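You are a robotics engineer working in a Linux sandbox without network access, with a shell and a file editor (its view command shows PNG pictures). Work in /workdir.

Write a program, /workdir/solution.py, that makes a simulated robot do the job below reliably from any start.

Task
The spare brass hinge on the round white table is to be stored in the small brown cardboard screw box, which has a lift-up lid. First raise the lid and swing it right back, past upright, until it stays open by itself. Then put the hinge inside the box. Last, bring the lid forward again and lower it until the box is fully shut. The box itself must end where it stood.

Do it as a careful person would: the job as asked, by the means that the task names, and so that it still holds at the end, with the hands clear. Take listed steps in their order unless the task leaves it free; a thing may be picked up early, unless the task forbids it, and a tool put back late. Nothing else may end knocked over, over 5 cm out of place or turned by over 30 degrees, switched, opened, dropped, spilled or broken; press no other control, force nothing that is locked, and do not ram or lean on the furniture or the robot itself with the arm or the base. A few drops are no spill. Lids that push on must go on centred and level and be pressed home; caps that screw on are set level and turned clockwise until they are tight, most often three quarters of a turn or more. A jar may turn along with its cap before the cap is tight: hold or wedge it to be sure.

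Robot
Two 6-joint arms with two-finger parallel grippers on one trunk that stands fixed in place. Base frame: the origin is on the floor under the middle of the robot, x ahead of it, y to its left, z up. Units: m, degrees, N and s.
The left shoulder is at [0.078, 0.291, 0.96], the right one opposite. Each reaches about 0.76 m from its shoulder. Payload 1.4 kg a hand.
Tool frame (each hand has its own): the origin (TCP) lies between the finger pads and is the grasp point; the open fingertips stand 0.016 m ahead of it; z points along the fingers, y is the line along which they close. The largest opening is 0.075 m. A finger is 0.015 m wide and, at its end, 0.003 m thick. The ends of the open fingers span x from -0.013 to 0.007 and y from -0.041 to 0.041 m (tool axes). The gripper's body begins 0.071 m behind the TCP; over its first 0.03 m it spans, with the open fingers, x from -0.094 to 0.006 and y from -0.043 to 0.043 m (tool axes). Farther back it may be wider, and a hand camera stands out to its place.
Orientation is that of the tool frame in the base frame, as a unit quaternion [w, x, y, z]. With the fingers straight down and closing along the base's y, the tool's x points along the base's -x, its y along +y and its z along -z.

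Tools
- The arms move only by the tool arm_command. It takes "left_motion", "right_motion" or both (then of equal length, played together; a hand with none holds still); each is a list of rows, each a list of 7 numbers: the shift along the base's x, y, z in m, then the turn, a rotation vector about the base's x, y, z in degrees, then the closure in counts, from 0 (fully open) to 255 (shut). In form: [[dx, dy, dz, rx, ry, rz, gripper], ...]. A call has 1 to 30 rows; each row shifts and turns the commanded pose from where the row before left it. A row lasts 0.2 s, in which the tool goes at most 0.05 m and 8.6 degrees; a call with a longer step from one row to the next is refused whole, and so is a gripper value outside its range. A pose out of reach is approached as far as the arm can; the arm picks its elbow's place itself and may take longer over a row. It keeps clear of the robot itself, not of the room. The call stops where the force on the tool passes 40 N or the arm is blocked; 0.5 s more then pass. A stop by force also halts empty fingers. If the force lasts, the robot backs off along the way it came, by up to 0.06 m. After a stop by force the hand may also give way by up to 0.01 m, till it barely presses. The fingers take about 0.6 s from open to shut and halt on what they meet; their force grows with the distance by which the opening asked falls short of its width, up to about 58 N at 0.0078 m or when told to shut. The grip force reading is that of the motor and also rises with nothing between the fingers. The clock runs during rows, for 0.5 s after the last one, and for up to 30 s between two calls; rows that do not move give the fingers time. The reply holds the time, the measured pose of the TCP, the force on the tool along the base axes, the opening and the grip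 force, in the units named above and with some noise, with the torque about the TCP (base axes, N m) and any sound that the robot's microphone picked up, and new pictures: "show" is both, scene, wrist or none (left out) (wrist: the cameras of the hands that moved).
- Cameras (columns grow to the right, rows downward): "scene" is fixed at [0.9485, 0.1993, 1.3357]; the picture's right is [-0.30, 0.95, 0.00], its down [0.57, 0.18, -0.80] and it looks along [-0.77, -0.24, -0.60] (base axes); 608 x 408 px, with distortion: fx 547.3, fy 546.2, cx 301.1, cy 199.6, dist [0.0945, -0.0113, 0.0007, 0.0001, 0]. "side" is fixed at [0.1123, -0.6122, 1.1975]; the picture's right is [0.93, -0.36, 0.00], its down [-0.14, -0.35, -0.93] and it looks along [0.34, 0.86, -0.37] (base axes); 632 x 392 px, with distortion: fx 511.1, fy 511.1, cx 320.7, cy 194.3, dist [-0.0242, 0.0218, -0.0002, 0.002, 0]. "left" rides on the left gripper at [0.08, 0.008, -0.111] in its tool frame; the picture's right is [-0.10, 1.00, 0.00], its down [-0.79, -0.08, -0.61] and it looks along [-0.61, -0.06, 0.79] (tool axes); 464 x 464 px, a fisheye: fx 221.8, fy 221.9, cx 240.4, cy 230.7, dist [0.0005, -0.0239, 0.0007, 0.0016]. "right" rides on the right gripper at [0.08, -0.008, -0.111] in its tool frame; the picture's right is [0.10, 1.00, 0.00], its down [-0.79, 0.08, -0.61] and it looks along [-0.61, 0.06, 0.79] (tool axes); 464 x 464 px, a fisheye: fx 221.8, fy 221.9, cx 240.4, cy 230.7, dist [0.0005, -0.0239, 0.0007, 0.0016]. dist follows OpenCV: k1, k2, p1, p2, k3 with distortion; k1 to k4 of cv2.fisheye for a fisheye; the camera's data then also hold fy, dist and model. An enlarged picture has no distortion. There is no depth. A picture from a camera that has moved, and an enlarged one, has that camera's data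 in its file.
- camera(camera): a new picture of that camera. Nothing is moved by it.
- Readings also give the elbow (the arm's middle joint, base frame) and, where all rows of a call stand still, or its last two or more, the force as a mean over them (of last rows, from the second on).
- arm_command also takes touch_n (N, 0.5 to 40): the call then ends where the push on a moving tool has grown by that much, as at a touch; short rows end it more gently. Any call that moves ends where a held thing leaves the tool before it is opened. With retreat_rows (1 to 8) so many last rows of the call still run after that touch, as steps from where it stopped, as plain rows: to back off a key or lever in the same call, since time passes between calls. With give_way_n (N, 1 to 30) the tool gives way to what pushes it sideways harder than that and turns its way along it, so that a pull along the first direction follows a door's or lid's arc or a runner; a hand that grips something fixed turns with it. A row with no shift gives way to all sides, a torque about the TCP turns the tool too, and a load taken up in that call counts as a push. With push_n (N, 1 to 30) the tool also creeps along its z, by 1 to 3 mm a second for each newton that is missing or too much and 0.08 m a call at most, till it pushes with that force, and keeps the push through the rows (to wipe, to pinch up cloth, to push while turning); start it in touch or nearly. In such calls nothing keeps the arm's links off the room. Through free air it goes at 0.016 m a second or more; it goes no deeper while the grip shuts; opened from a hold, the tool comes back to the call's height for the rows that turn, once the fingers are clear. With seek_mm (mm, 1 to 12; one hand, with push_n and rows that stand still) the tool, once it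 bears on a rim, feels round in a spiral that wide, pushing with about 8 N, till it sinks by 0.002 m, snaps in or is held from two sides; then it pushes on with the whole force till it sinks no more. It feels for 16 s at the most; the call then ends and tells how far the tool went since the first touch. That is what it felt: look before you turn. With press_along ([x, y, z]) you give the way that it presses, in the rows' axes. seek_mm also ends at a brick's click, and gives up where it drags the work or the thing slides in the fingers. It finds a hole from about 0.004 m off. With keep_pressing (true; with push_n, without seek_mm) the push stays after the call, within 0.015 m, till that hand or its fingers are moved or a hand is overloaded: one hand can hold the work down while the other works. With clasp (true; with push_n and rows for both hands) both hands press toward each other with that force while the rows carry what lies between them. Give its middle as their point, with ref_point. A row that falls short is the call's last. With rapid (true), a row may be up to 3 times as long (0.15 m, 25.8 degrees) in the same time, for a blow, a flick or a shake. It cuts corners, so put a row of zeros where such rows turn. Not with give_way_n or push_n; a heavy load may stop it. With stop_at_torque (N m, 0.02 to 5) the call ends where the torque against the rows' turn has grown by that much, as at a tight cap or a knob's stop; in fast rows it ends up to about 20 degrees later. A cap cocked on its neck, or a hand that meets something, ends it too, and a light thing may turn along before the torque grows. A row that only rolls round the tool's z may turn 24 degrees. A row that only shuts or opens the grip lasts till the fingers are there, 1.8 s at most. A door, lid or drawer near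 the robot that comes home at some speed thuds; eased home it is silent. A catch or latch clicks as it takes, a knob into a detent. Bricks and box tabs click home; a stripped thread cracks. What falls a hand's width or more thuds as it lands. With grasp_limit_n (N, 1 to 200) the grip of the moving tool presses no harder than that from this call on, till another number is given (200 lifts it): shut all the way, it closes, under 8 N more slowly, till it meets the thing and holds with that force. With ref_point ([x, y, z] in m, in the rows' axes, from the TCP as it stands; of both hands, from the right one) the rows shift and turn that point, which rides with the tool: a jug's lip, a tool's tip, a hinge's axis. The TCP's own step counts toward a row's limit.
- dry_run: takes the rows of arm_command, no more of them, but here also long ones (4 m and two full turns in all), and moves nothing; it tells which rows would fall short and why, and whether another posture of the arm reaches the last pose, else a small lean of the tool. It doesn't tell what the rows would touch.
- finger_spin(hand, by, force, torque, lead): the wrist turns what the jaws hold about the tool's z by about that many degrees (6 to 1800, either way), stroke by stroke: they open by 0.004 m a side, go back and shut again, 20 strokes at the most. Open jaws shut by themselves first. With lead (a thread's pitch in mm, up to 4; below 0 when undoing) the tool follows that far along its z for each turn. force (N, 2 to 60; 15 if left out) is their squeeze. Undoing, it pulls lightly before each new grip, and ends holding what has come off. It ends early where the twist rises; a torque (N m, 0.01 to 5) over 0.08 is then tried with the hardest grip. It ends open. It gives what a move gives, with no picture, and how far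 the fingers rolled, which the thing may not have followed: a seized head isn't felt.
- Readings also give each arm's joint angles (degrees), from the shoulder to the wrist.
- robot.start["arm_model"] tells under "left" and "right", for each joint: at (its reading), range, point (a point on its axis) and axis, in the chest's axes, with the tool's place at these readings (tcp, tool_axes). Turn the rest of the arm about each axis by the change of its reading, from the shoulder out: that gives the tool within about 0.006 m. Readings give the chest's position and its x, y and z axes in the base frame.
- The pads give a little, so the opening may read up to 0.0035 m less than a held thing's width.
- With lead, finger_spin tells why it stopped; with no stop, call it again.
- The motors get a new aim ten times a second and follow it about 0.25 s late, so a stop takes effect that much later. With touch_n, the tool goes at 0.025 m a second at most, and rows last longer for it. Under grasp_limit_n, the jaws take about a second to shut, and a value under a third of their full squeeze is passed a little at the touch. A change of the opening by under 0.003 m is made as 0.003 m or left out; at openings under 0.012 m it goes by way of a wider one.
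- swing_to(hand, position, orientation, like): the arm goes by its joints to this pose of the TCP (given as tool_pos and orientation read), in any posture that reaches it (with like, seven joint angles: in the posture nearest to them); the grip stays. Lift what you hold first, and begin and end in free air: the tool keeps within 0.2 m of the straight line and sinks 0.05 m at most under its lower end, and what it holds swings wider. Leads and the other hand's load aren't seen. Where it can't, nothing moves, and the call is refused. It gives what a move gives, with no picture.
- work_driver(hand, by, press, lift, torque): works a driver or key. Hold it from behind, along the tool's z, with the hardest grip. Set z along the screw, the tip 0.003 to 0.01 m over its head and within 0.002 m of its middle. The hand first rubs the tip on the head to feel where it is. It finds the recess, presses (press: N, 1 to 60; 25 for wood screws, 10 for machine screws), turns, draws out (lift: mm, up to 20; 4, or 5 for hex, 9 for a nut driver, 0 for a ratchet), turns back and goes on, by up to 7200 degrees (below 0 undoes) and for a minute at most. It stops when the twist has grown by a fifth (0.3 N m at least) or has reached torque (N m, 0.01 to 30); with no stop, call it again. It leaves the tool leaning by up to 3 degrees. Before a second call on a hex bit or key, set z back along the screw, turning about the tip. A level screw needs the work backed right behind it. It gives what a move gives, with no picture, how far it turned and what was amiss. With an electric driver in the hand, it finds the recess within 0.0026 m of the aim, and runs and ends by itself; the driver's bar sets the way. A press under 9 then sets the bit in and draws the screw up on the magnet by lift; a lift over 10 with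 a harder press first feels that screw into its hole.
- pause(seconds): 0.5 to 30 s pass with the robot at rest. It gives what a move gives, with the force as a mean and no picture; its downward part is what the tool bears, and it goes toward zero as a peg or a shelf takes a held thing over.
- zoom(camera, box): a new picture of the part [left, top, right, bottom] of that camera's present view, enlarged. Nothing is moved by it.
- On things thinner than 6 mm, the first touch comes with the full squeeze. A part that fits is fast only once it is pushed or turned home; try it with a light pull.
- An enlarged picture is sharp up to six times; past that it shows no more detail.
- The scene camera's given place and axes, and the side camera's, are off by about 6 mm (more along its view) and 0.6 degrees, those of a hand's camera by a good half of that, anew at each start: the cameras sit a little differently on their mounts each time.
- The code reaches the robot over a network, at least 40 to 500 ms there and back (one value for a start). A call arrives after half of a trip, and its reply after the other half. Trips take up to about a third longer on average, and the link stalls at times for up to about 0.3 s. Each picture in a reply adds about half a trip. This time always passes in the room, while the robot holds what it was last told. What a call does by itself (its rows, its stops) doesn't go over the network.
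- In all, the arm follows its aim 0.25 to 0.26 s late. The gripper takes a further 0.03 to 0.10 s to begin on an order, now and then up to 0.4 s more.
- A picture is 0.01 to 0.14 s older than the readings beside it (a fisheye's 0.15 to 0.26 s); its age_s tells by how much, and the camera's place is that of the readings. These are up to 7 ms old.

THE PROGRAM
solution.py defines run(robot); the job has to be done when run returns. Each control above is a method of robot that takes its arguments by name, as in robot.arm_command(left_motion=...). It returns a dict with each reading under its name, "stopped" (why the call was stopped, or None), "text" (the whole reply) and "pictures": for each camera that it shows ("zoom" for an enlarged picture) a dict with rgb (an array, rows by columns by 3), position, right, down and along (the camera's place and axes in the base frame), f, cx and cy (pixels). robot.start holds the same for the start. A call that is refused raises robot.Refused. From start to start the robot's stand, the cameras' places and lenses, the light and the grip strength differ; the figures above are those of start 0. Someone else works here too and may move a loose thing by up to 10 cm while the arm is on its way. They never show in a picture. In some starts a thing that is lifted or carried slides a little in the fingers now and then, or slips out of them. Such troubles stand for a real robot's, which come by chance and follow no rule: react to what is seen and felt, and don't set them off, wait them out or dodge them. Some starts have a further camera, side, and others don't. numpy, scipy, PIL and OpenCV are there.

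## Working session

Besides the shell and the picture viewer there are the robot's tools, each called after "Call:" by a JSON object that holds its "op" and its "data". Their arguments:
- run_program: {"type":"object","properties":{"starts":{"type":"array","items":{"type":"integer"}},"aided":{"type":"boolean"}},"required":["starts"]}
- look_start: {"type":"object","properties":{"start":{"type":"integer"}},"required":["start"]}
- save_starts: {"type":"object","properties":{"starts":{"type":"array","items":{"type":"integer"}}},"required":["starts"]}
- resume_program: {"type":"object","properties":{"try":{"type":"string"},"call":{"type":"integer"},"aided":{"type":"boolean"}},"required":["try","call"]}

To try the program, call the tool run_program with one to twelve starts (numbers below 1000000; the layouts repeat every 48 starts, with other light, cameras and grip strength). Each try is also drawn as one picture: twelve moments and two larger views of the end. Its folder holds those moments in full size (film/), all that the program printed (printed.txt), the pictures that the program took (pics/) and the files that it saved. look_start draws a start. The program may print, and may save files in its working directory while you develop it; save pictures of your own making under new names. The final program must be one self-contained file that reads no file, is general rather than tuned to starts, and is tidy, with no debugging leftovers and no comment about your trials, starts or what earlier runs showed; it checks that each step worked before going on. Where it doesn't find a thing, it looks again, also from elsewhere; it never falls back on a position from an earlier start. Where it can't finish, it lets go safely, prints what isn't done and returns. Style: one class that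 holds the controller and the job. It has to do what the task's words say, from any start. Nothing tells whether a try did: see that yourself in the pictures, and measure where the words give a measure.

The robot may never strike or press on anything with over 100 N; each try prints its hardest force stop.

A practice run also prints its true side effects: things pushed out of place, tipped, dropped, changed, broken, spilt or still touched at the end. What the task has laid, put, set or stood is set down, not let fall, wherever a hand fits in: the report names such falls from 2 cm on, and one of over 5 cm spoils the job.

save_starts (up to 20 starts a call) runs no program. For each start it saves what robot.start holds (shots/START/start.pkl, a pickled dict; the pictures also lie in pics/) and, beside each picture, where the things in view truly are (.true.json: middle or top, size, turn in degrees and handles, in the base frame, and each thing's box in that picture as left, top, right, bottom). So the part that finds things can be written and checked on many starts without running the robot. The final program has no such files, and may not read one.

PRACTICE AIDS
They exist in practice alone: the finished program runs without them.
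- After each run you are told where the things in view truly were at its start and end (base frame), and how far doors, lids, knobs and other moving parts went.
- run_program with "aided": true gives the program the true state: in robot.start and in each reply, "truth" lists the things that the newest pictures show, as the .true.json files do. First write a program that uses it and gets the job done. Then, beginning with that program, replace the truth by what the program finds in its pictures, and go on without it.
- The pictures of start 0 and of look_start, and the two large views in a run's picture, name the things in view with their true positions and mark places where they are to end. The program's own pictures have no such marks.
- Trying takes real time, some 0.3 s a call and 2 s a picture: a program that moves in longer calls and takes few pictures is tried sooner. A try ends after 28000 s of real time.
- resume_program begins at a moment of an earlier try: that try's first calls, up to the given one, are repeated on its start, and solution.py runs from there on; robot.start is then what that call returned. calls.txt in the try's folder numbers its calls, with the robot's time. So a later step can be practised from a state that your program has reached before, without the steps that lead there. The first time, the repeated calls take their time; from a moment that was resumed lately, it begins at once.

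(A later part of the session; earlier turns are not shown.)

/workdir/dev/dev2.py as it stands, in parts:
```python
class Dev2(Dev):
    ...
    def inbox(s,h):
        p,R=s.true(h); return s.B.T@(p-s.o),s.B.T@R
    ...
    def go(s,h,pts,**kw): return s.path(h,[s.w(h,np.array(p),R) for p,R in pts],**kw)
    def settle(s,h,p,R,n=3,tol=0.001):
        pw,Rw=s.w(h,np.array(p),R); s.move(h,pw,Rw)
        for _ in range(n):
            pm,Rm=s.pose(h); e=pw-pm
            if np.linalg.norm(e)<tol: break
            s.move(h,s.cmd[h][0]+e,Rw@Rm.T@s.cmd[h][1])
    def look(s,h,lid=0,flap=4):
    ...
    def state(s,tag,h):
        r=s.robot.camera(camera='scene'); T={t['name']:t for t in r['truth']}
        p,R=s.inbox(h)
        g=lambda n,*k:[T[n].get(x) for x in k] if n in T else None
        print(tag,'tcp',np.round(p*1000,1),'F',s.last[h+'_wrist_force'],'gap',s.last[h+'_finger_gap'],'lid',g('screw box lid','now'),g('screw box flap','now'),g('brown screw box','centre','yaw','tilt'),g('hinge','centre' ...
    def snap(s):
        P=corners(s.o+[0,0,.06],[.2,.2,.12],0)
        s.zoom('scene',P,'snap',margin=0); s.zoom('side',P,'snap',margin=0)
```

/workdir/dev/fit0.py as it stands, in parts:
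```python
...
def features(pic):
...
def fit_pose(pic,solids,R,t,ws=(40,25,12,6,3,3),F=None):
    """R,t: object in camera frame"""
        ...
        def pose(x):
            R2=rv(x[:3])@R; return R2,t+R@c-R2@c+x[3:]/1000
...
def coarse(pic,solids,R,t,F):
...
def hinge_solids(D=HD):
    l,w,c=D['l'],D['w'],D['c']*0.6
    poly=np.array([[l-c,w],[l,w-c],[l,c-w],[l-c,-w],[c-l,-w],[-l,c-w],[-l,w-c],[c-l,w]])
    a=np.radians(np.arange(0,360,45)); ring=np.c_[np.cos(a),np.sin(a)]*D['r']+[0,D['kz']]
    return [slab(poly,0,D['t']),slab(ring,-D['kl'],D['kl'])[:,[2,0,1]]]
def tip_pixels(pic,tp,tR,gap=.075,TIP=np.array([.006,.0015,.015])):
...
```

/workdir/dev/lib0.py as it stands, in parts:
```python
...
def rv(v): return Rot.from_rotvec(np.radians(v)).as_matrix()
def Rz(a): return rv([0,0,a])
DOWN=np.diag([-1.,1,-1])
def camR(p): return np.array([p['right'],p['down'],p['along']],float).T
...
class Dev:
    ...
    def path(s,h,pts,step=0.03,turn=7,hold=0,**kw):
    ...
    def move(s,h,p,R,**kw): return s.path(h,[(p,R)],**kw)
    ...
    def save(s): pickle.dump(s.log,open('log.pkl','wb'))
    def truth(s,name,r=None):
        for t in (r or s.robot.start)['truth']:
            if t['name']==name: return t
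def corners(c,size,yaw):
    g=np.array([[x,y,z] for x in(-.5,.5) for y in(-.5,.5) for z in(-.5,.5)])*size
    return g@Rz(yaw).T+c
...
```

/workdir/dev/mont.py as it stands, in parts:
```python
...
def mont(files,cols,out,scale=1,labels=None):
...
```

```bash
cd /workdir; for f in dev/e1.py dev/e2.py dev/e3.py dev/e4.py dev/a4.py dev/a7.py dev/mont.py; do echo "## $f"; cat $f; done; cat shots/0/pics/000_scene.true.json | head -c 3000
```

```text
## dev/e1.py
def run(robot):
    d=Dev(robot)
    b=d.truth('brown screw box'); c=np.array(b['centre']); fr=b['yaw']-90
    P=corners(c,[0.125,0.115,0.055],b['yaw'])
    hg=d.truth('hinge')
    d.zoom('scene',P,'box'); d.zoom('side',P,'box')
    for h,sg in(('left',1),('right',-1)):
        home=d.cmd[h]
        o='right' if h=='left' else 'left'
        d.move(o,[0.28,-sg*0.35,1.0],DOWN)
        for dp,yaw,tx,ty in [((0,0,.16),0,0,0),((0,0,.10),fr,0,0),((-.02,0,.06),fr,0,0),((0.03,0,.06),fr,0,0),((0.0,0.04*sg,.06),fr,0,0),((0.0,0.04*sg,.08),fr,-30*sg,0),((0.0,0.06*sg,.07),fr,-50*sg,0),((0.0,0.06*sg,.08),fr-sg*45,0,-30),((0.0,0.06*sg,.08),fr-sg*90,0,-30),((0.0,0.0*sg,.08),fr-sg*90,0,0),((0,0,.10),fr,0,0),((0,0,.16),0,0,0)]:
            R=Rz(yaw)@rv([tx,0,0])@rv([0,ty,0])@DOWN
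            p=c+Rz(fr)@np.array(dp)+[0,0,.025]
            r=d.move(h,p,R,hold=2)
            pm,Rm=d.pose(h)
            print(h,np.round((pm-p)*1000,1),np.round(np.degrees(Rot.from_matrix(Rm@R.T).as_rotvec()),1),r[h+'_joint angles'],r[h+'_wrist_force'])
            d.zoom(h,P,'box')
        pm,Rm=d.pose(h)
        d.move(h,[0.36,0,0.9],DOWN)
        for g in(0,128,255):
            d.grip[h]=g; d.move(h,*d.cmd[h],hold=4)
            pm,Rm=d.pose(h); print(g,d.last[h+'_finger_gap'])
            T=pm+np.array([[0,-.045,.016],[0,.045,.016]])@Rm.T
            d.zoom(h,np.r_[T,T-Rm[:,2]*.03],'tips')
        d.grip[h]=0
        d.move(h,*home)
    d.save()
## dev/e2.py
def run(robot):
    d=Dev2(robot); h='left'
    d.move('right',[0.28,-0.35,1.0],DOWN)
    R=Rz(10)@rv([-60,0,0])@DOWN
    d.go(h,[([.0,.11,.14],R)],hold=2)
    d.cam(h)
    pm,Rm=d.pose(h)
    for y in(-.038,.038):
        T=pm+np.array([[0,y-.015,.016],[0,y+.015,.016],[0,y,-.01]])@Rm.T
        d.zoom(h,T,'tips')
    d.look(h)
    d.grip[h]=255
    d.settle(h,[.045,.09,.06],R); d.look(h)
    def tip(p): return np.array(p)-R[:,2]*.016
    d.settle(h,tip([.047,.068,.038]),R); d.look(h); d.state('pre',h)
    d.settle(h,tip([.047,.040,.038]),R); d.state('in',h); d.snap()
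    def arc(a,r=.080): return tip(np.array([-.035,.040,.051])+rv([0,-a,0])@[r,0,-.010])
    for a in(5,10,20,30,45):
        d.go(h,[(arc(a),R)],step=.005,hold=1); d.state(a,h)
    d.snap(); d.cam(h)
    for a in(35,25):
        d.go(h,[(arc(a),R)],step=.005,hold=1); d.state(a,h)
    for a in(45,60,75,90,100,110,120,135,145):
        d.go(h,[(arc(a),R)],step=.005,hold=1); d.state(a,h)
        if a in(90,135): d.snap()
    d.go(h,[(arc(120)+[0,.04,.02],R),([0,.08,.17],R)],step=.01,hold=3); d.state('out',h); d.snap()
    d.grip[h]=0
    d.go(h,[([0.0,0.0,.17],Rz(-90)@DOWN)],hold=2)
    d.zoom(h,corners(d.o+[0,0,.03],[.16,.16,.06],0),'open')
    d.go(h,[([0.05,0.0,.15],DOWN)],hold=2)
    d.zoom(h,corners(d.o+[0,0,.03],[.16,.16,.06],0),'open')
    d.state('end',h)
    d.save()
## dev/e3.py
def run(robot):
    d=Dev2(robot)
    hg=d.truth('hinge'); H=Rz(hg['yaw']-90); c=np.array(hg['centre'])+H@[0,-.0135,-.003]
    P=corners(c,[.09,.075,.01],hg['yaw']-90)
    def tips(h):
        pic=d.cam(h); pm,Rm=d.pose(h)
        T=pm+np.array([[0,-.05,.016],[0,.05,.016],[0.01,0,.02]])@Rm.T
        d.zoom(h,T,'tips',pic=pic,margin=0.03)
    d.move('right',c+[0,0,.12],H@DOWN,hold=2); tips('right'); d.zoom('right',P,'hinge',margin=.3)
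    d.move('right',c+[0,0,.07],H@DOWN,hold=2); d.zoom('right',P,'hinge',margin=.3)
    d.move('right',c+[0,-.05,.2],H@DOWN)
    d.go('left',[([-.03,.13,.12],DOWN)],hold=2); tips('left')
    d.zoom('scene',P,'hinge',margin=.3)
    d.save()
## dev/e4.py
def run(robot):
    np.set_printoptions(suppress=True,linewidth=200,precision=1)
    d=Dev2(robot); h='right'; K=d.kin[h]
    hg=d.truth('hinge'); H=Rz(hg['yaw']-90); c=np.array(hg['centre'])+H@[0,-.0135,-.003]
    R=H@rv([0,-10,0])@DOWN
    p=c+[0,0,.08]
    def rep(tag):
        pm,Rm=d.pose(h); pc,Rc=d.cmd[h]
        qm=K.ik(pm,Rm,d.q(h))[0]; qc=K.ik(pc,Rc,qm)[0]
        print(tag,'cmd',(pc-p)*1000,'meas',(pm-p)*1000,'lag',np.round(qc-qm,2).tolist(),'F',d.last[h+'_wrist_force'])
    d.move(h,p,R); rep('arrive')
    d.last=robot.pause(seconds=1); rep('pause')
    for ax in range(3):
        x=p.copy()
        for s in [2]*6+[-2]*10+[4]*2:
            x[ax]+=s/1000; d.move(h,x,R); rep(ax)
        d.move(h,p,R); rep('back')
    r=robot.arm_command(right_motion=[[0.02,0.01,0.01,0,0,0,0]]*12); print(r['text'],r.keys())
    d.save()
## dev/a4.py
exec(open('dev/lib0.py').read());exec(open('dev/fit0.py').read())
import glob,sys
np.set_printoptions(suppress=True,linewidth=200,precision=2)
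A=[]
for f in sorted(glob.glob('runs/007_*/log.pkl')):
    for l in pickle.load(open(f,'rb')):
        if l['tag']!='tips':continue
        h=l['cam'];p=l['pic'];tp=np.array(l['read'][h+'_tool_pos']);tR=quat2R(l['read'][h+'_orientation'])
        o=tip_pixels(p,tp,tR)
        rays=[tR.T@camR(p)@np.r_[(u[0]-[p['cx'],p['cy']])/p['f'],1] for u in o]
        c=tR.T@(p['position']-tp)
        def res(x): return np.concatenate([np.cross(r/np.linalg.norm(r),x/1000+[0,s*.039,0]-c)*1000 for r,s in zip(rays,(-1,1))])
        r=least_squares(res,[6,0,15.])
        print(f,h,c*1000,r.x,abs(r.fun).max().round(2),np.array([u[1:] for u in o]).ravel());A.append(r.x)
A=np.array(A);print(A.mean(0),A.std(0),np.median(A,0))
from scipy.sparse import lil_matrix
obs=[];ims=[]
for f in sorted(glob.glob('runs/007_*/log.pkl')):
    for l in pickle.load(open(f,'rb')):
        if l['tag']!='hinge' or '_start6' in f or '_start7' in f:continue
        hg=[t for t in l['truth'] if t['name']=='hinge']
        if not hg: continue
        hg=hg[0]; H=Rz(hg['yaw']-90); c=np.array(hg['centre'])+H@[0,-.0135,-.003]
        p=l['pic'];C=camR(p);R=C.T@H;t=C.T@(c-p['position']);S=hinge_solids();F=features(p)
        try:
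            R,t=coarse(p,S,R,t,F);R,t,info=fit_pose(p,S,R,t,F=F,ws=(20,10,5,3,3))
        except Exception as e: print(e);continue
        Ct=H@R.T;E=Ct@C.T
        print(f,l['cam'],round(info['good'],2),np.median(abs(info['e'])).round(2),(c-Ct@t-p['position'])*1000,np.degrees(Rot.from_matrix(E).as_rotvec()))
        if info['good']>.5: obs.append((l,R,t,info));ims.append(draw(p,S,R,t,info))
sys.path.insert(0,'dev');from mont import mont;mont(ims[:12],4,'pics/m0.png',.7)
keys=['w','t','r','kz','kl'];D=dict(HD)
def res(x):
    D2=dict(D)
    for k,v in zip(keys,x): D2[k]+=v/1000
    V=np.concatenate(hinge_solids(D2)); out=[]
    for m,(l,R,t,info) in enumerate(obs):
        y=x[6+6*m:12+6*m]; i,j,f=info['ijf']; P=V[i]*(1-f[:,None])+V[j]*f[:,None]
        out.append(((projc(l['pic'],P@(rv(y[:3])@R).T+t+y[3:]/1000)-info['q'])*info['n']).sum(1)+x[5])
    return np.r_[np.concatenate(out),x[:6]*0.5]
n=[len(o[3]['q']) for o in obs]; Sp=lil_matrix((sum(n)+6,6+6*len(obs)));Sp[:,:6]=1;a=0
for m,k in enumerate(n): Sp[a:a+k,6+6*m:12+6*m]=1;a+=k
o=least_squares(res,np.zeros(6+6*len(obs)),jac_sparsity=Sp,loss='soft_l1',f_scale=0.3,x_scale='jac',max_nfev=40)
print(dict(zip(keys,o.x[:5]+[D[k]*1000 for k in keys])),o.x[5])
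## dev/a7.py
exec(open('dev/a5.py').read().split("if __name__")[0])
LAY=((0,[.46,.07,.72],30),(1,[.375,-.205,.72],-15),(2,[.36,.02,.72],30),(3,[.41,.07,.72],30))
for st,c,fr in LAY:
  B=Rz(fr);print('layout',st)
  for h in K:
    for yaw in(-90,90):
      s=''
      for roll in(0,8,15):
        for pitch in(0,-10,-20,-30):
          R=B@rv([0,-roll,0])@Rz(yaw)@rv([0,pitch,0])@DOWN
          m=[sol(h,np.array(c)+[0,0,z],R)[0] for z in(.03,.09)]
          s+=' %3.0f/%3.0f'%tuple(m) if min(m)>-30 else '    -   '
        s+=' |'
      print(' place',h[0],'%3d'%yaw,s)
  for h,sg in(('left',1),('right',-1)):
    for th in(65,75,85):
      s=''
      for roll in(0,20,40):
        R=B@rv([-th*sg,0,0])@Rz(-roll*sg)@DOWN
        m=[sol(h,np.array(c)+B@[x,.05*sg,z],R) for x,z in((.045,.05),(-.035,.13),(-.1,.09))]
        s+=' '.join('%3.0f'%a[0] for a in m)+' '+str(m[0][1])+' |'
      print(' lid',h[0],th,s)
## dev/mont.py
import cv2,numpy as np,sys
def mont(files,cols,out,scale=1,labels=None):
    ims=[cv2.imread(f) if isinstance(f,str) else f for f in files]
    h=max(i.shape[0] for i in ims);w=max(i.shape[1] for i in ims)
    rows=(len(ims)+cols-1)//cols
    M=np.zeros((rows*h,cols*w,3),np.uint8)
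    for k,i in enumerate(ims):
        i=i.copy()
        if labels: cv2.putText(i,str(labels[k]),(5,25),0,0.8,(0,0,255),2)
        M[k//cols*h:k//cols*h+i.shape[0],k%cols*w:k%cols*w+i.shape[1]]=i
    if scale!=1: M=cv2.resize(M,None,fx=scale,fy=scale,interpolation=cv2.INTER_AREA)
    cv2.imwrite(out,M)
{"time_s": 0.0, "things": [{"name": "screw box lid", "centre": [0.458, 0.069, 0.771], "handles": [[0.486, 0.085, 0.771]], "moves": "turns", "axis": [0.5, -0.87, 0.0], "pivot": [0.43, 0.053, 0.771], "now": -0.0, "shut_open": [0.0, 150.0], "box": [277, 295, 373, 347]}, {"name": "hinge", "centre": [0.52, -0.076, 0.723], "size": [0.034, 0.076, 0.007], "yaw": 90.0, "tilt": 0, "foot_top_z": [0.72, 0.727], "box": [183, 328, 230, 382]}, {"name": "brown screw box", "centre": [0.46, 0.07, 0.745], "size": [0.116, 0.07, 0.05], "yaw": 120.0, "tilt": 0, "foot_top_z": [0.72, 0.77], "box": [277, 313, 374, 375]}, {"name": "screw box flap", "centre": [0.496, 0.091, 0.77], "handles": [[0.506, 0.097, 0.769]], "moves": "turns", "axis": [-0.5, 0.87, 0.0], "pivot": [0.486, 0.085, 0.771], "now": 4.0, "shut_open": [90.0, 0.0], "box": [289, 331, 373, 360]}]}
```

View /workdir/runs/006_start0/film.png

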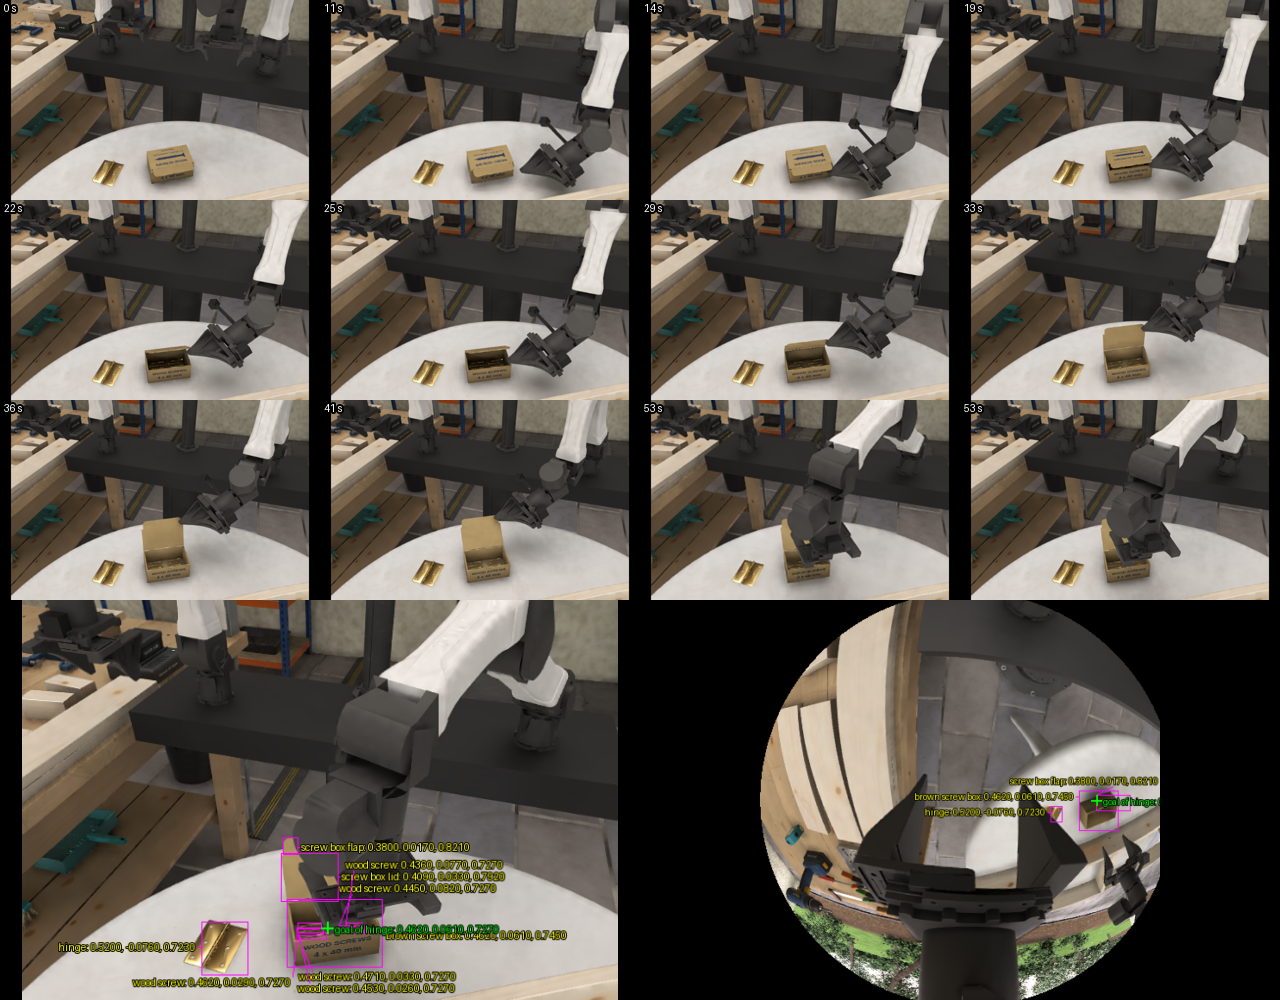

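```bash
cd /workdir; cat runs/008_start3/printed.txt | cut -c1-150 | head -60; cut -c1-200 runs/006_start0/printed.txt; cat dev/a5.py
```

```text
arrive cmd [0. 0. 0.] meas [-1.7  1.1  4.8] lag [-0.07, 0.81, -0.36, -0.27, 0.41, 0.02] F [-10.3, -4.1, 1.1]
pause cmd [0. 0. 0.] meas [-1.6  1.2  5. ] lag [-0.07, 0.8, -0.29, -0.33, 0.41, 0.01] F [-5.0, -2.5, 0.2]
0 cmd [2. 0. 0.] meas [1.2 2.8 4.4] lag [-0.16, 0.72, -0.3, 0.06, 0.49, -0.18] F [-8.1, -4.2, 0.3]
0 cmd [4. 0. 0.] meas [3.5 3.1 4.9] lag [-0.19, 0.77, -0.27, 0.08, 0.44, -0.21] F [-9.4, -4.9, 0.4]
0 cmd [6. 0. 0.] meas [5.8 2.7 4.8] lag [-0.13, 0.74, -0.25, 0.09, 0.45, -0.15] F [-5.6, -3.2, 0.3]
0 cmd [8. 0. 0.] meas [8.  3.3 4.4] lag [-0.2, 0.71, -0.28, 0.26, 0.39, -0.21] F [0.4, 0.9, -0.5]
0 cmd [10.  0.  0.] meas [9.9 2.5 4.1] lag [-0.14, 0.64, -0.23, 0.12, 0.35, -0.15] F [-8.5, -3.3, 1.0]
0 cmd [12.  0.  0.] meas [11.2  2.5  3.8] lag [-0.2, 0.88, -0.75, 0.5, 0.29, -0.2] F [-10.3, -2.9, -0.1]
0 cmd [10.  0.  0.] meas [11.6  2.6  4. ] lag [-0.08, 0.35, 0.29, 0.0, 0.31, -0.09] F [1.1, 0.3, 0.4]
0 cmd [8. 0. 0.] meas [8.8 2.  1.6] lag [-0.02, -0.08, 0.52, -0.25, 0.41, -0.05] F [3.0, 1.5, 0.0]
0 cmd [6. 0. 0.] meas [ 6.1  0.7 -1.3] lag [0.07, -0.56, 0.73, -0.49, 0.43, 0.14] F [3.3, 2.5, -0.8]
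0 cmd [4. 0. 0.] meas [ 1.7 -2.1 -6.4] lag [0.24, -0.97, 0.25, -0.36, 0.44, 0.29] F [1.3, 0.9, 0.8]
0 cmd [2. 0. 0.] meas [ 0.2 -1.1 -5.8] lag [0.14, -1.03, 0.5, -0.45, 0.39, 0.31] F [6.3, 3.2, -1.0]
0 cmd [0. 0. 0.] meas [-2.4 -1.8 -5.4] lag [0.18, -0.79, 0.15, -0.33, 0.4, 0.35] F [7.9, 3.7, -0.3]
0 cmd [-2.  0.  0.] meas [-3.6 -1.4 -5.9] lag [0.2, -1.15, 0.68, -0.61, 0.45, 0.36] F [6.0, 2.8, -1.0]
0 cmd [-4.  0.  0.] meas [-6.  -2.5 -6. ] lag [0.31, -0.96, 0.29, -0.4, 0.46, 0.35] F [8.6, 3.4, -1.4]
0 cmd [-6.  0.  0.] meas [-8.1 -2.4 -5.7] lag [0.29, -0.92, 0.28, -0.44, 0.46, 0.34] F [5.5, 2.6, -1.0]
0 cmd [-8.  0.  0.] meas [-9.3 -2.5 -5.7] lag [0.39, -1.02, 0.47, -0.46, 0.57, 0.43] F [4.7, 2.1, -1.0]
0 cmd [-4.  0.  0.] meas [-6.5 -1.3 -3.1] lag [0.19, -0.16, -0.48, 0.12, 0.55, 0.24] F [-3.4, -2.5, -0.9]
0 cmd [0. 0. 0.] meas [-1.1  0.2  1.3] lag [0.06, 0.61, -0.83, 0.5, 0.37, -0.08] F [-4.7, -3.0, 0.6]
back cmd [0. 0. 0.] meas [-1.   0.3  1.4] lag [0.05, 0.59, -0.76, 0.46, 0.37, -0.08] F [-4.3, -1.7, 1.1]
1 cmd [0. 2. 0.] meas [0.2 1.9 3. ] lag [0.18, 0.8, -0.78, 0.59, 0.51, 0.28] F [-4.9, -2.4, 0.7]
1 cmd [0. 4. 0.] meas [1.1 3.9 3.2] lag [0.23, 0.64, -0.43, 0.41, 0.52, 0.32] F [-5.4, -3.0, 0.6]
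1 cmd [0. 6. 0.] meas [0.7 5.2 2.8] lag [0.28, 0.77, -0.77, 0.62, 0.52, 0.38] F [-5.0, -2.8, 0.3]
1 cmd [0. 8. 0.] meas [0.4 7.3 3.1] lag [0.26, 0.85, -0.85, 0.62, 0.52, 0.35] F [-4.4, -2.5, 0.1]
1 cmd [ 0. 10.  0.] meas [ 0.8 10.3  2.5] lag [0.17, 0.61, -0.55, 0.56, 0.5, 0.26] F [-4.7, -2.8, 1.2]
1 cmd [ 0. 12.  0.] meas [ 0.8 11.8  3.6] lag [0.22, 0.76, -0.56, 0.43, 0.51, 0.32] F [-5.0, -3.4, 0.5]
1 cmd [ 0. 10.  0.] meas [ 1.  11.6  3.7] lag [0.04, 0.51, -0.09, 0.19, 0.48, 0.14] F [-3.7, -1.3, 0.2]
1 cmd [0. 8. 0.] meas [ 1.  10.1  3.5] lag [0.01, 0.34, 0.18, -0.02, 0.52, -0.01] F [0.2, -0.4, 0.7]
1 cmd [0. 6. 0.] meas [-0.1  8.6  2.1] lag [-0.09, 0.16, 0.2, -0.12, 0.49, -0.24] F [1.8, 0.2, 1.4]
1 cmd [0. 4. 0.] meas [-1.4  7.1  0.2] lag [-0.21, -0.15, 0.31, -0.28, 0.54, -0.25] F [3.3, 2.2, 0.6]
1 cmd [0. 2. 0.] meas [-0.7  5.1  0. ] lag [-0.22, -0.26, 0.47, -0.29, 0.38, -0.25] F [2.2, 3.0, 1.2]
1 cmd [0. 0. 0.] meas [-0.9  2.9 -1. ] lag [-0.23, -0.43, 0.56, -0.36, 0.33, -0.26] F [7.5, 4.4, -0.2]
1 cmd [ 0. -2.  0.] meas [-2.7 -0.3 -4.1] lag [-0.2, -0.72, 0.32, -0.36, 0.33, -0.25] F [5.1, 2.9, 0.0]
1 cmd [ 0. -4.  0.] meas [-2.2 -1.1 -4. ] lag [-0.3, -0.94, 0.76, -0.58, 0.32, -0.35] F [3.0, 2.7, -0.9]
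1 cmd [ 0. -6.  0.] meas [-2.4 -3.6 -5.6] lag [-0.28, -1.14, 0.74, -0.52, 0.27, -0.33] F [6.1, 4.6, -2.0]
1 cmd [ 0. -8.  0.] meas [-3.4 -6.  -6.8] lag [-0.31, -1.15, 0.47, -0.38, 0.21, -0.25] F [5.8, 3.9, -1.3]
1 cmd [ 0. -4.  0.] meas [-3.1 -4.9 -6. ] lag [0.0, -0.74, -0.1, -0.1, 0.21, 0.07] F [-2.9, -1.5, -2.3]
1 cmd [0. 0. 0.] meas [-1.7 -2.4 -4. ] lag [0.3, -0.24, -0.55, 0.32, 0.41, 0.36] F [-2.3, -1.9, -0.8]
back cmd [0. 0. 0.] meas [-1.7 -2.3 -3.9] lag [0.28, -0.24, -0.52, 0.29, 0.41, 0.35] F [-1.9, -2.4, -0.9]
2 cmd [0. 0. 2.] meas [-1.6 -2.3 -3.1] lag [0.25, -0.41, -0.49, 0.38, 0.3, 0.33] F [-1.2, -1.9, -1.2]
2 cmd [0. 0. 4.] meas [-2.1 -2.3 -2.2] lag [0.24, -0.5, -0.59, 0.46, 0.35, 0.31] F [-1.3, -1.4, -1.8]
2 cmd [0. 0. 6.] meas [-2.7 -2.3 -1.7] lag [0.21, -0.75, -0.48, 0.36, 0.34, 0.27] F [-4.5, -3.2, -1.6]
2 cmd [0. 0. 8.] meas [-3.2 -2.2 -0.5] lag [0.16, -0.87, -0.45, 0.29, 0.28, 0.21] F [-0.5, 0.0, -1.8]
2 cmd [ 0.  0. 10.] meas [-3.1 -2.1  0.7] lag [0.15, -0.94, -0.51, 0.42, 0.29, 0.21] F [0.8, -0.4, -1.8]
2 cmd [ 0.  0. 12.] meas [-2.8 -1.9  3. ] lag [0.16, -1.12, -0.12, 0.1, 0.33, 0.21] F [-0.7, 0.9, -1.6]
2 cmd [ 0.  0. 10.] meas [-2.4 -1.6  3.1] lag [0.13, -0.96, 0.09, -0.17, 0.28, 0.19] F [4.2, 1.9, -0.9]
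2 cmd [0. 0. 8.] meas [-2.  -1.5  2.9] lag [0.17, -0.86, 0.34, -0.46, 0.4, 0.34] F [3.7, 1.2, -0.1]
2 cmd [0. 0. 6.] meas [-1.4 -1.1  2.6] lag [0.17, -0.63, 0.32, -0.42, 0.39, 0.23] F [2.5, 1.1, -0.5]
2 cmd [0. 0. 4.] meas [-0.4 -0.4  1.7] lag [0.13, -0.46, 0.29, -0.2, 0.34, 0.2] F [4.2, 1.6, -1.1]
2 cmd [0. 0. 2.] meas [ 0.1 -0.1  1.6] lag [0.14, -0.28, 0.4, -0.34, 0.39, 0.22] F [2.3, 0.3, 1.0]
2 cmd [0. 0. 0.] meas [0.3 0.1 0.5] lag [0.11, -0.16, 0.41, -0.35, 0.34, 0.2] F [2.7, 0.3, 0.9]
2 cmd [ 0.  0. -2.] meas [ 0.3 -1.1 -1.5] lag [0.25, -0.03, 0.16, -0.23, 0.35, 0.22] F [6.0, 3.4, 1.2]
2 cmd [ 0.  0. -4.] meas [ 0.7 -0.1 -1.7] lag [0.15, 0.19, 0.19, -0.23, 0.35, 0.25] F [2.1, 0.7, 0.9]
2 cmd [ 0.  0. -6.] meas [ 0.9  0.2 -1.9] lag [0.11, 0.37, 0.29, -0.41, 0.29, 0.22] F [1.3, 0.4, 1.3]
2 cmd [ 0.  0. -8.] meas [ 2.3  0.8 -2.2] lag [0.13, 0.42, 0.6, -0.52, 0.29, 0.13] F [0.2, 0.1, 1.3]
2 cmd [ 0.  0. -4.] meas [ 2.2 -0.3 -1.9] lag [0.24, 0.24, 0.05, 0.22, 0.31, 0.24] F [-3.2, -1.2, 0.0]
2 cmd [0. 0. 0.] meas [-0.2  0.3 -1.9] lag [0.08, -0.13, -0.23, 0.4, 0.39, 0.17] F [-5.3, -4.0, 0.5]
back cmd [0. 0. 0.] meas [-0.4  0.1 -1.8] lag [0.11, -0.16, -0.15, 0.25, 0.44, 0.19] F [-3.3, -1.8, -0.6]
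time_s: 71.0
look left 0.95 [-12.2  -0.2  10.2] [ 0.5 -3.1 -0.9]
look left 0.96 [-11.6  -0.3  10. ] [ 0.6 -3.  -0.9]
look left 0.96 [-11.1   2.2  10.4] [ 0.6 -3.  -0.6]
pre tcp [46.6 82.9 46.6] F [-2.7, 1.0, 2.7] gap 0.0 lid [-0.0] [4.0] [[0.46, 0.07, 0.745], 120.0, 0] [[0.52, -0.076, 0.723], 90.0, 0]
in tcp [44.5 53.4 45.2] F [-1.9, 0.3, 2.3] gap 0.0 lid [0.8] [3.4] [[0.461, 0.067, 0.745], 119.0, 0] [[0.52, -0.076, 0.723], 90.0, 0]
5 tcp [43.7 53.7 52.1] F [1.5, 0.2, -2.6] gap 0.0 lid [3.0] [2.7] [[0.461, 0.067, 0.745], 119.0, 0] [[0.52, -0.076, 0.723], 90.0, 0]
10 tcp [43.8 54.1 58.3] F [2.0, 0.0, -3.7] gap 0.0 lid [7.3] [1.7] [[0.461, 0.067, 0.745], 118.0, 0] [[0.52, -0.076, 0.723], 90.0, 0]
20 tcp [42.3 53.9 73. ] F [1.7, 0.6, -2.7] gap 0.0 lid [17.3] [0.8] [[0.462, 0.066, 0.745], 118.0, 0] [[0.52, -0.076, 0.723], 90.0, 0]
30 tcp [38.6 53.9 86. ] F [2.1, 0.3, -3.7] gap 0.0 lid [26.5] [0.3] [[0.462, 0.066, 0.745], 118.0, 0] [[0.52, -0.076, 0.723], 90.0, 0]
45 tcp [ 28.5  53.1 104.7] F [2.8, 0.2, -3.1] gap 0.0 lid [42.3] [0.2] [[0.463, 0.064, 0.745], 116.0, 0] [[0.52, -0.076, 0.723], 90.0, 0]
35 tcp [30.9 54.2 96.1] F [-2.8, 0.0, 1.8] gap 0.0 lid [42.3] [1.4] [[0.463, 0.064, 0.745], 116.0, 0] [[0.52, -0.076, 0.723], 90.0, 0]
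25 tcp [37.9 53.2 83. ] F [-3.0, 0.0, 2.3] gap 0.0 lid [42.3] [1.4] [[0.463, 0.064, 0.745], 116.0, 0] [[0.52, -0.076, 0.723], 90.0, 0]
45 tcp [ 28.7  53.4 105.5] F [4.3, 0.7, -3.6] gap 0.0 lid [42.4] [1.3] [[0.463, 0.064, 0.745], 116.0, 0] [[0.52, -0.076, 0.723], 90.0, 0]
60 tcp [ 13.6  53.7 120.2] F [2.7, -0.4, -2.6] gap 0.0 lid [56.9] [0.2] [[0.463, 0.063, 0.745], 117.0, 0] [[0.52, -0.076, 0.723], 90.0, 0]
75 tcp [ -5.1  54.3 130.4] F [2.2, -0.1, -2.0] gap 0.0 lid [70.3] [0.3] [[0.463, 0.061, 0.745], 117.0, 0] [[0.52, -0.076, 0.723], 90.0, 0]
90 tcp [-26.8  53.9 134.9] F [3.0, 0.9, -2.0] gap 0.0 lid [85.9] [0.0] [[0.462, 0.061, 0.745], 118.0, 0] [[0.52, -0.076, 0.723], 90.0, 0]
100 tcp [-40.7  54.6 135.3] F [3.4, 0.0, -2.8] gap 0.0 lid [96.1] [0.0] [[0.462, 0.061, 0.745], 118.0, 0] [[0.52, -0.076, 0.723], 90.0, 0]
110 tcp [-54.9  54.1 134.4] F [3.5, 0.7, -1.7] gap 0.0 lid [106.5] [0.0] [[0.462, 0.061, 0.745], 118.0, 0] [[0.52, -0.076, 0.723], 90.0, 0]
120 tcp [-67.8  53.8 131.6] F [1.7, 0.2, -1.1] gap 0.0 lid [115.7] [0.0] [[0.462, 0.061, 0.745], 118.0, 0] [[0.52, -0.076, 0.723], 90.0, 0]
135 tcp [-84.7  52.4 125.3] F [0.1, 2.0, 2.9] gap 0.0 lid [128.4] [0.0] [[0.462, 0.061, 0.745], 118.0, 0] [[0.52, -0.076, 0.723], 90.0, 0]
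145 tcp [-95.4  52.8 116.1] F [1.4, 0.3, 2.9] gap 0.0 lid [138.3] [0.0] [[0.462, 0.061, 0.745], 118.0, 0] [[0.52, -0.076, 0.723], 90.0, 0]
out tcp [  0.   79.2 171.3] F [-3.3, -1.9, 0.8] gap 0.0 lid [139.4] [0.0] [[0.462, 0.061, 0.745], 118.0, 0] [[0.52, -0.076, 0.723], 90.0, 0]
end tcp [ 45.1   7.5 144.3] F [-8.2, 2.9, -1.5] gap 0.0748 lid [139.4] [0.0] [[0.462, 0.061, 0.745], 118.0, 0] [[0.52, -0.076, 0.723], 90.0, 0]
exec(open('dev/lib0.py').read());exec(open('dev/fit0.py').read())
np.set_printoptions(suppress=True,linewidth=200,precision=1)
start=pickle.load(open('shots/0/start.pkl','rb'))
K={h:Kin(start,h) for h in('left','right')}
def sol(h,p,R):
    k=K[h]; best=(-99,None)
    d=p-k.pt[0]; az=np.degrees(np.arctan2(d[1],d[0]))*k.ax[0][2]
    for j7 in(-90,0,90):
        q,e=k.ik(p,R,[az,45,70,50,90,j7])
        q=(q+180)%360-180
        if e<1e-3:
            m=min(k.margin(q),q[2]-20)
            if m>best[0]: best=(m,q)
    return best
if __name__=='__main__':
  for p in ([.52,-.09],[.57,-.09],[.62,-.09],[.59,-.02],[.47,-.09],[.32,-.13],[.305,-.36],[.21,-.36]):
    for yaw in(0,45,90,135):
        s=''
        for h in K:
            out=[]
            for tilt in(0,10,20,30):
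                b=max((sol(h,np.r_[p,.738],Rz(y)@rv([0,t,0])@DOWN)+(y,t) for y in(yaw,yaw-180) for t in({tilt,-tilt})),key=lambda x:x[0])
                out.append('%4.0f(%4d,%3d)'%(b[0],b[2],b[3]) if b[0]>-20 else '      -       ')
            s+=h[0]+' '+' '.join(out)+' | '
        print(p,'%3d'%yaw,s)
```

```bash
cd /workdir; python3 -c "
import sys;sys.path.insert(0,'dev')
from mont import mont
import glob
fs=[sorted(glob.glob(f'shots/{n}/pics/*scene.png'))[0] for n in range(0,30)]
mont(fs,6,'pics/m0.png',.45,list(range(30)))
"
```

```text
(no output)
```

View /workdir/pics/m0.png

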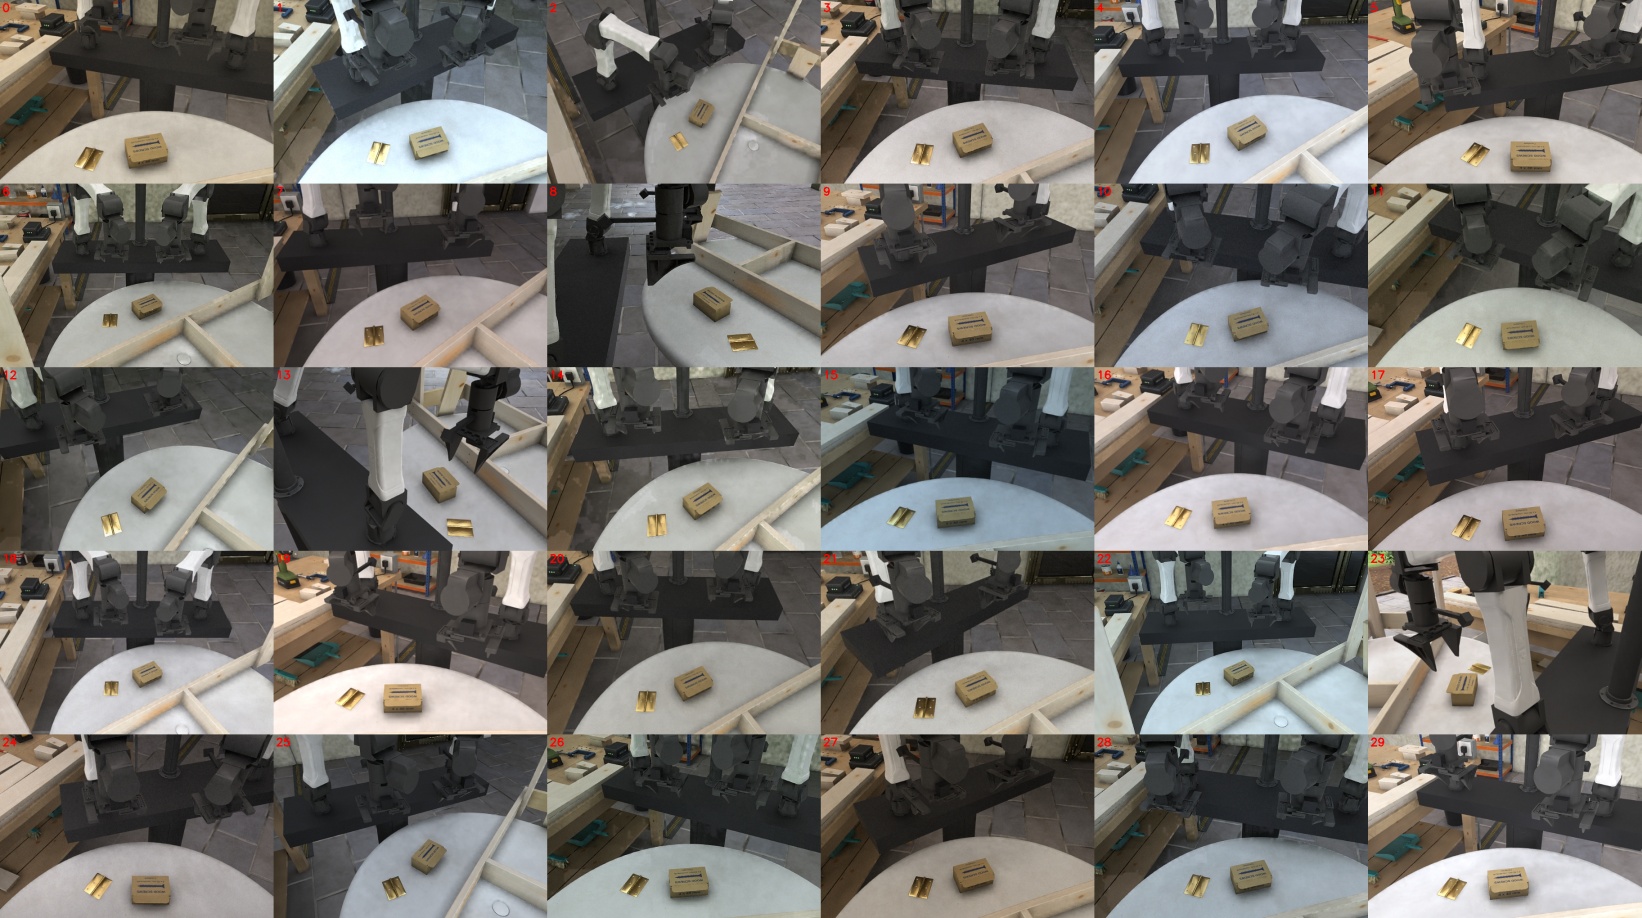

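```bash
cd /workdir; cat > dev/dev3.py <<'EOF'
class Dev3(Dev2):
    def __init__(s,robot):
        super().__init__(robot); s.off={h:np.zeros(3) for h in s.cmd}
    def zoom(s,c,P,tag=None,pic=None,margin=0.1):
        z=super().zoom(c,P,tag,pic,margin)
        if c in s.off:
            z=dict(z); z['position']=np.array(z['position'])+s.pose(c)[1]@s.off[c]
        return z
    def calib(s,h):
        tp,tR=s.pose(h); T=tp+np.array([[0,-.05,.016],[0,.05,.016],[0.01,0,.02]])@tR.T
        p=s.zoom(h,T,'tips',margin=0.03); o=tip_pixels(p,tp,tR)
        rays=[tR.T@camR(p)@np.r_[(u[0]-[p['cx'],p['cy']])/p['f'],1] for u in o]
        c=tR.T@(p['position']-tp)
        def res(x): return np.concatenate([np.cross(r/np.linalg.norm(r),x/1000+[0,k*.039,0]-c)*1000 for r,k in zip(rays,(-1,1))])
        r=least_squares(res,[6,0,15.]); s.off[h]=s.off[h]+np.array([.0065,0,.0155])-r.x/1000
        print('calib',h,np.round(s.off[h]*1000,1),abs(r.fun).max().round(2),[u[1] for u in o])
    def lookh(s,h,H,c):
        S=hinge_solids(); dp,E=s.err[h]; tp,_=s.pose(h)
        V=np.concatenate(S)@H.T+c
        p=s.zoom(h,(V-tp-dp)@E+tp,'hinge',margin=.3)
        C=E@camR(p); pos=tp+dp+E@(p['position']-tp)
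        R=C.T@H;t=C.T@(c-pos);F=features(p)
        R,t=coarse(p,S,R,t,F);R,t,info=fit_pose(p,S,R,t,F=F,ws=(20,10,5,3,3))
        Ct=H@R.T; pt=c-Ct@t; E=Ct@camR(p).T
        s.err[h]=(pt+E@(tp-p['position'])-tp,E)
        print('lookh',h,round(info['good'],2),np.round(s.err[h][0]*1000,1),np.round(np.degrees(Rot.from_matrix(E).as_rotvec()),1))
EOF
cat > dev/e5.py <<'EOF'
def run(robot):
    np.set_printoptions(suppress=True,linewidth=200,precision=1)
    d=Dev3(robot); h='left'
    hg=d.truth('hinge'); H=Rz(hg['yaw']-90); c=np.array(hg['centre'])+H@[0,-.0135,-.003]
    d.move('right',[0.28,-0.35,1.0],DOWN)
    d.go(h,[([-.03,.13,.12],DOWN)],hold=2); d.calib(h)
    R=rv([-65,0,0])@DOWN
    sg=np.sign(R[2,1]); T=np.array([0,-sg*.0375,.016])
    def tip(p): return np.array(p)-R@T
    d.go(h,[(tip([.05,.10,.07]),R)],hold=2); d.look(h)
    d.settle(h,tip([.050,.072,.036]),R); d.look(h); d.state('pre',h)
    d.settle(h,tip([.050,.040,.036]),R); d.state('in',h); d.snap(); d.look(h)
    def arc(a,r=.081,k=-.002): return tip(np.array([-.035,.040,.0514])+rv([0,-a,0])@[r,0,k])
    for a in(5,15,30,45,60,75,90,105,120,135,145):
        d.go(h,[(arc(a,k=-.002-.006*np.sin(np.radians(a))),R)],step=.005,hold=1); d.state(a,h)
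        if a in(45,90,135): d.snap()
    d.go(h,[(arc(120)+[0,.04,.02],R),(tip([0,.12,.17]),R)],step=.01); d.state('out',h)
    h='right'
    Rg=d.B.T@H@rv([0,-10,0])@DOWN; cb=d.B.T@(c-d.o)
    d.go(h,[(cb+[0,0,.12],Rg)],hold=2); d.calib(h); d.lookh(h,H,c)
    d.grip[h]=165
    d.settle(h,cb+[0,0,.05],Rg); d.lookh(h,H,c)
    d.settle(h,cb+[0,0,.026],Rg); d.lookh(h,H,c); d.state('above',h)
    p,Rc=d.cmd[h]
    for k in range(6):
        p=p-[0,0,.003]; d.move(h,p,Rc); print(k,d.inbox(h)[0]*1000-cb*1000,d.last['right_wrist_force'])
    P=corners(c,[.12,.12,.06],0)
    def shots():
        for cam in('scene','side','right'): d.zoom(cam,P,'snap',margin=0)
    shots()
    d.grip[h]=255; d.move(h,p,Rc,hold=4); d.state('shut',h); print(d.last['right_grasp_force']); shots()
    d.move(h,p+[0,0,.05],Rc,step=.01,hold=2); d.state('lift',h); P=P+[0,0,.03]; shots()
    d.save()
EOF
cat dev/lib0.py dev/fit0.py dev/dev2.py dev/dev3.py dev/e5.py > solution.py
```

```text
(no output)
```

Call:
{"op": "run_program", "data": {"starts": [3], "aided": true}}

```text
start 3: the program ran to its end; ended at 101 s after 90 calls; force stops 0; side effects: hinge is still touched; hinge/leaf is still touched; picture: runs/009_start3/film.png
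truly, at the start (base frame, m): screw box lid middle [0.408, 0.069, 0.771], turned to -0.0 degrees (shut 0.0, open 150.0); hinge middle [0.47, -0.076, 0.723], turned 90.0 degrees; brown screw box middle [0.41, 0.07, 0.745], turned 120.0 degrees; screw box flap middle [0.446, 0.091, 0.77], turned to 4.0 degrees (shut 90.0, open 0.0)
truly, at the end (base frame, m): screw box lid middle [0.408, 0.069, 0.772], turned to 1.0 degrees (shut 0.0, open 150.0); hinge middle [0.463, -0.081, 0.749], turned 90.0 degrees; brown screw box middle [0.41, 0.07, 0.745], turned 120.0 degrees; screw box flap middle [0.445, 0.091, 0.772], turned to 1.8 degrees (shut 90.0, open 0.0); mud kitchen frame middle [0.726, 0.271, 0.72], turned 121.0 degrees; round garden table middle [0.665, 0.194, 0.36], turned 90.0 degrees; long rail middle [0.53, -0.528, 0.81], turned -180.0 degrees; long rail middle [0.515, -0.531, 0.83], turned 180.0 degrees
truly, parts that move: screw box lid turns from 0 (shut) to 150 (open) degrees: -0 at the start, -0 to 1 on the way, 1 at the end; screw box flap turns from 90 (shut) to 0 (open) degrees: 4 at the start, 1.8 to 4.1 on the way, 1.8 at the end
2. ] F [2.3, 1.0, -2.9] gap 0.0749 lid [0.0] [4.1] [[0.41, 0.07, 0.745], 120.0, 0] [[0.47, -0.076, 0.723], 90.0, 0]
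15 tcp [ 46.2  40.6 105.7] F [1.6, -0.1, -5.1] gap 0.0749 lid [1.0] [1.8] [[0.41, 0.07, 0.745], 120.0, 0] [[0.47, -0.076, 0.723], 90.0, 0]
30 tcp [ 38.4  39.7 126.3] F [2.5, 0.3, -2.2] gap 0.0749 lid [1.0] [1.8] [[0.41, 0.07, 0.745], 120.0, 0] [[0.47, -0.076, 0.723], 90.0, 0]
45 tcp [ 27.3  39.1 142.7] F [3.1, 0.1, -3.0] gap 0.0749 lid [1.0] [1.8] [[0.41, 0.07, 0.745], 120.0, 0] [[0.47, -0.076, 0.723], 90.0, 0]
60 tcp [ 12.2  39.1 156.5] F [3.0, 0.4, -2.5] gap 0.0749 lid [1.0] [1.8] [[0.41, 0.07, 0.745], 120.0, 0] [[0.47, -0.076, 0.723], 90.0, 0]
75 tcp [ -6.2  39.9 166.1] F [3.2, 0.2, -2.1] gap 0.0749 lid [1.0] [1.8] [[0.41, 0.07, 0.745], 120.0, 0] [[0.47, -0.076, 0.723], 90.0, 0]
90 tcp [-26.7  39.8 170.5] F [2.7, 0.0, -1.9] gap 0.0749 lid [1.0] [1.8] [[0.41, 0.07, 0.745], 120.0, 0] [[0.47, -0.076, 0.723], 90.0, 0]
105 tcp [-48.2  39.7 170.5] F [3.1, 0.3, -2.5] gap 0.0749 lid [1.0] [1.8] [[0.41, 0.07, 0.745], 120.0, 0] [[0.47, -0.076, 0.723], 90.0, 0]
120 tcp [-68.7  40.1 164.3] F [1.8, 0.9, -0.4] gap 0.0749 lid [1.0] [1.8] [[0.41, 0.07, 0.745], 120.0, 0] [[0.47, -0.076, 0.723], 90.0, 0]
135 tcp [-86.5  38.4 156.7] F [0.2, 1.0, 3.3] gap 0.0749 lid [1.0] [1.8] [[0.41, 0.07, 0.745], 120.0, 0] [[0.47, -0.076, 0.723], 90.0, 0]
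145 tcp [-97.6  38.1 145.2] F [1.5, 1.2, 3.0] gap 0.0749 lid [1.0] [1.8] [[0.41, 0.07, 0.745], 120.0, 0] [[0.47, -0.076, 0.723], 90.0, 0]
out tcp [ -1.7 118.7 209.8] F [-5.9, -2.8, -0.4] gap 0.0749 lid [1.0] [1.8] [[0.41, 0.07, 0.745], 120.0, 0] [[0.47, -0.076, 0.723], 90.0, 0]
calib right [-4.6 -4.   8.8] 0.09 [3.8, 4.1]
lookh right 0.66 [-2.1  2.   0.5] [-2.  -2.5 -1.5]
lookh right 0.73 [ 0.2  1.2 -1.1] [-1.3 -2.2 -0.8]
lookh right 0.59 [ 1.  -0.6 -1. ] [-0.3 -2.7 -1.4]
above tcp [ -32.1 -169.8   22.3] F [-3.1, -1.4, 0.1] gap 0.0261 lid [1.0] [1.8] [[0.41, 0.07, 0.745], 120.0, 0] [[0.47, -0.076, 0.723], 90.0, 0]
0 [-4.  -1.4 22.3] [-3.4, -2.4, -0.3]
1 [-2.4 -1.7 21.8] [-2.9, -1.7, 0.9]
2 [-2.7 -1.7 20.3] [-4.0, -2.5, 1.0]
3 [-1.6 -1.8 18.4] [-4.4, -2.6, 2.4]
4 [-1.6 -1.4 18.2] [-4.4, -1.7, 2.6]
5 [-1.6 -1.6 18. ] [-6.3, -3.5, 3.5]
shut tcp [ -26.6 -169.    18.3] F [-0.6, -1.5, 5.2] gap 0.0056 lid [1.0] [1.8] [[0.41, 0.07, 0.745], 120.0, 0] [[0.471, -0.076, 0.724], 90.0, 3]
56.2
lift tcp [ -35.9 -169.2   44.1] F [0.3, 0.5, -3.1] gap 0.0056 lid [1.0] [1.8] [[0.41, 0.07, 0.745], 120.0, 0] [[0.463, -0.081, 0.749], 90.0, 3]
```

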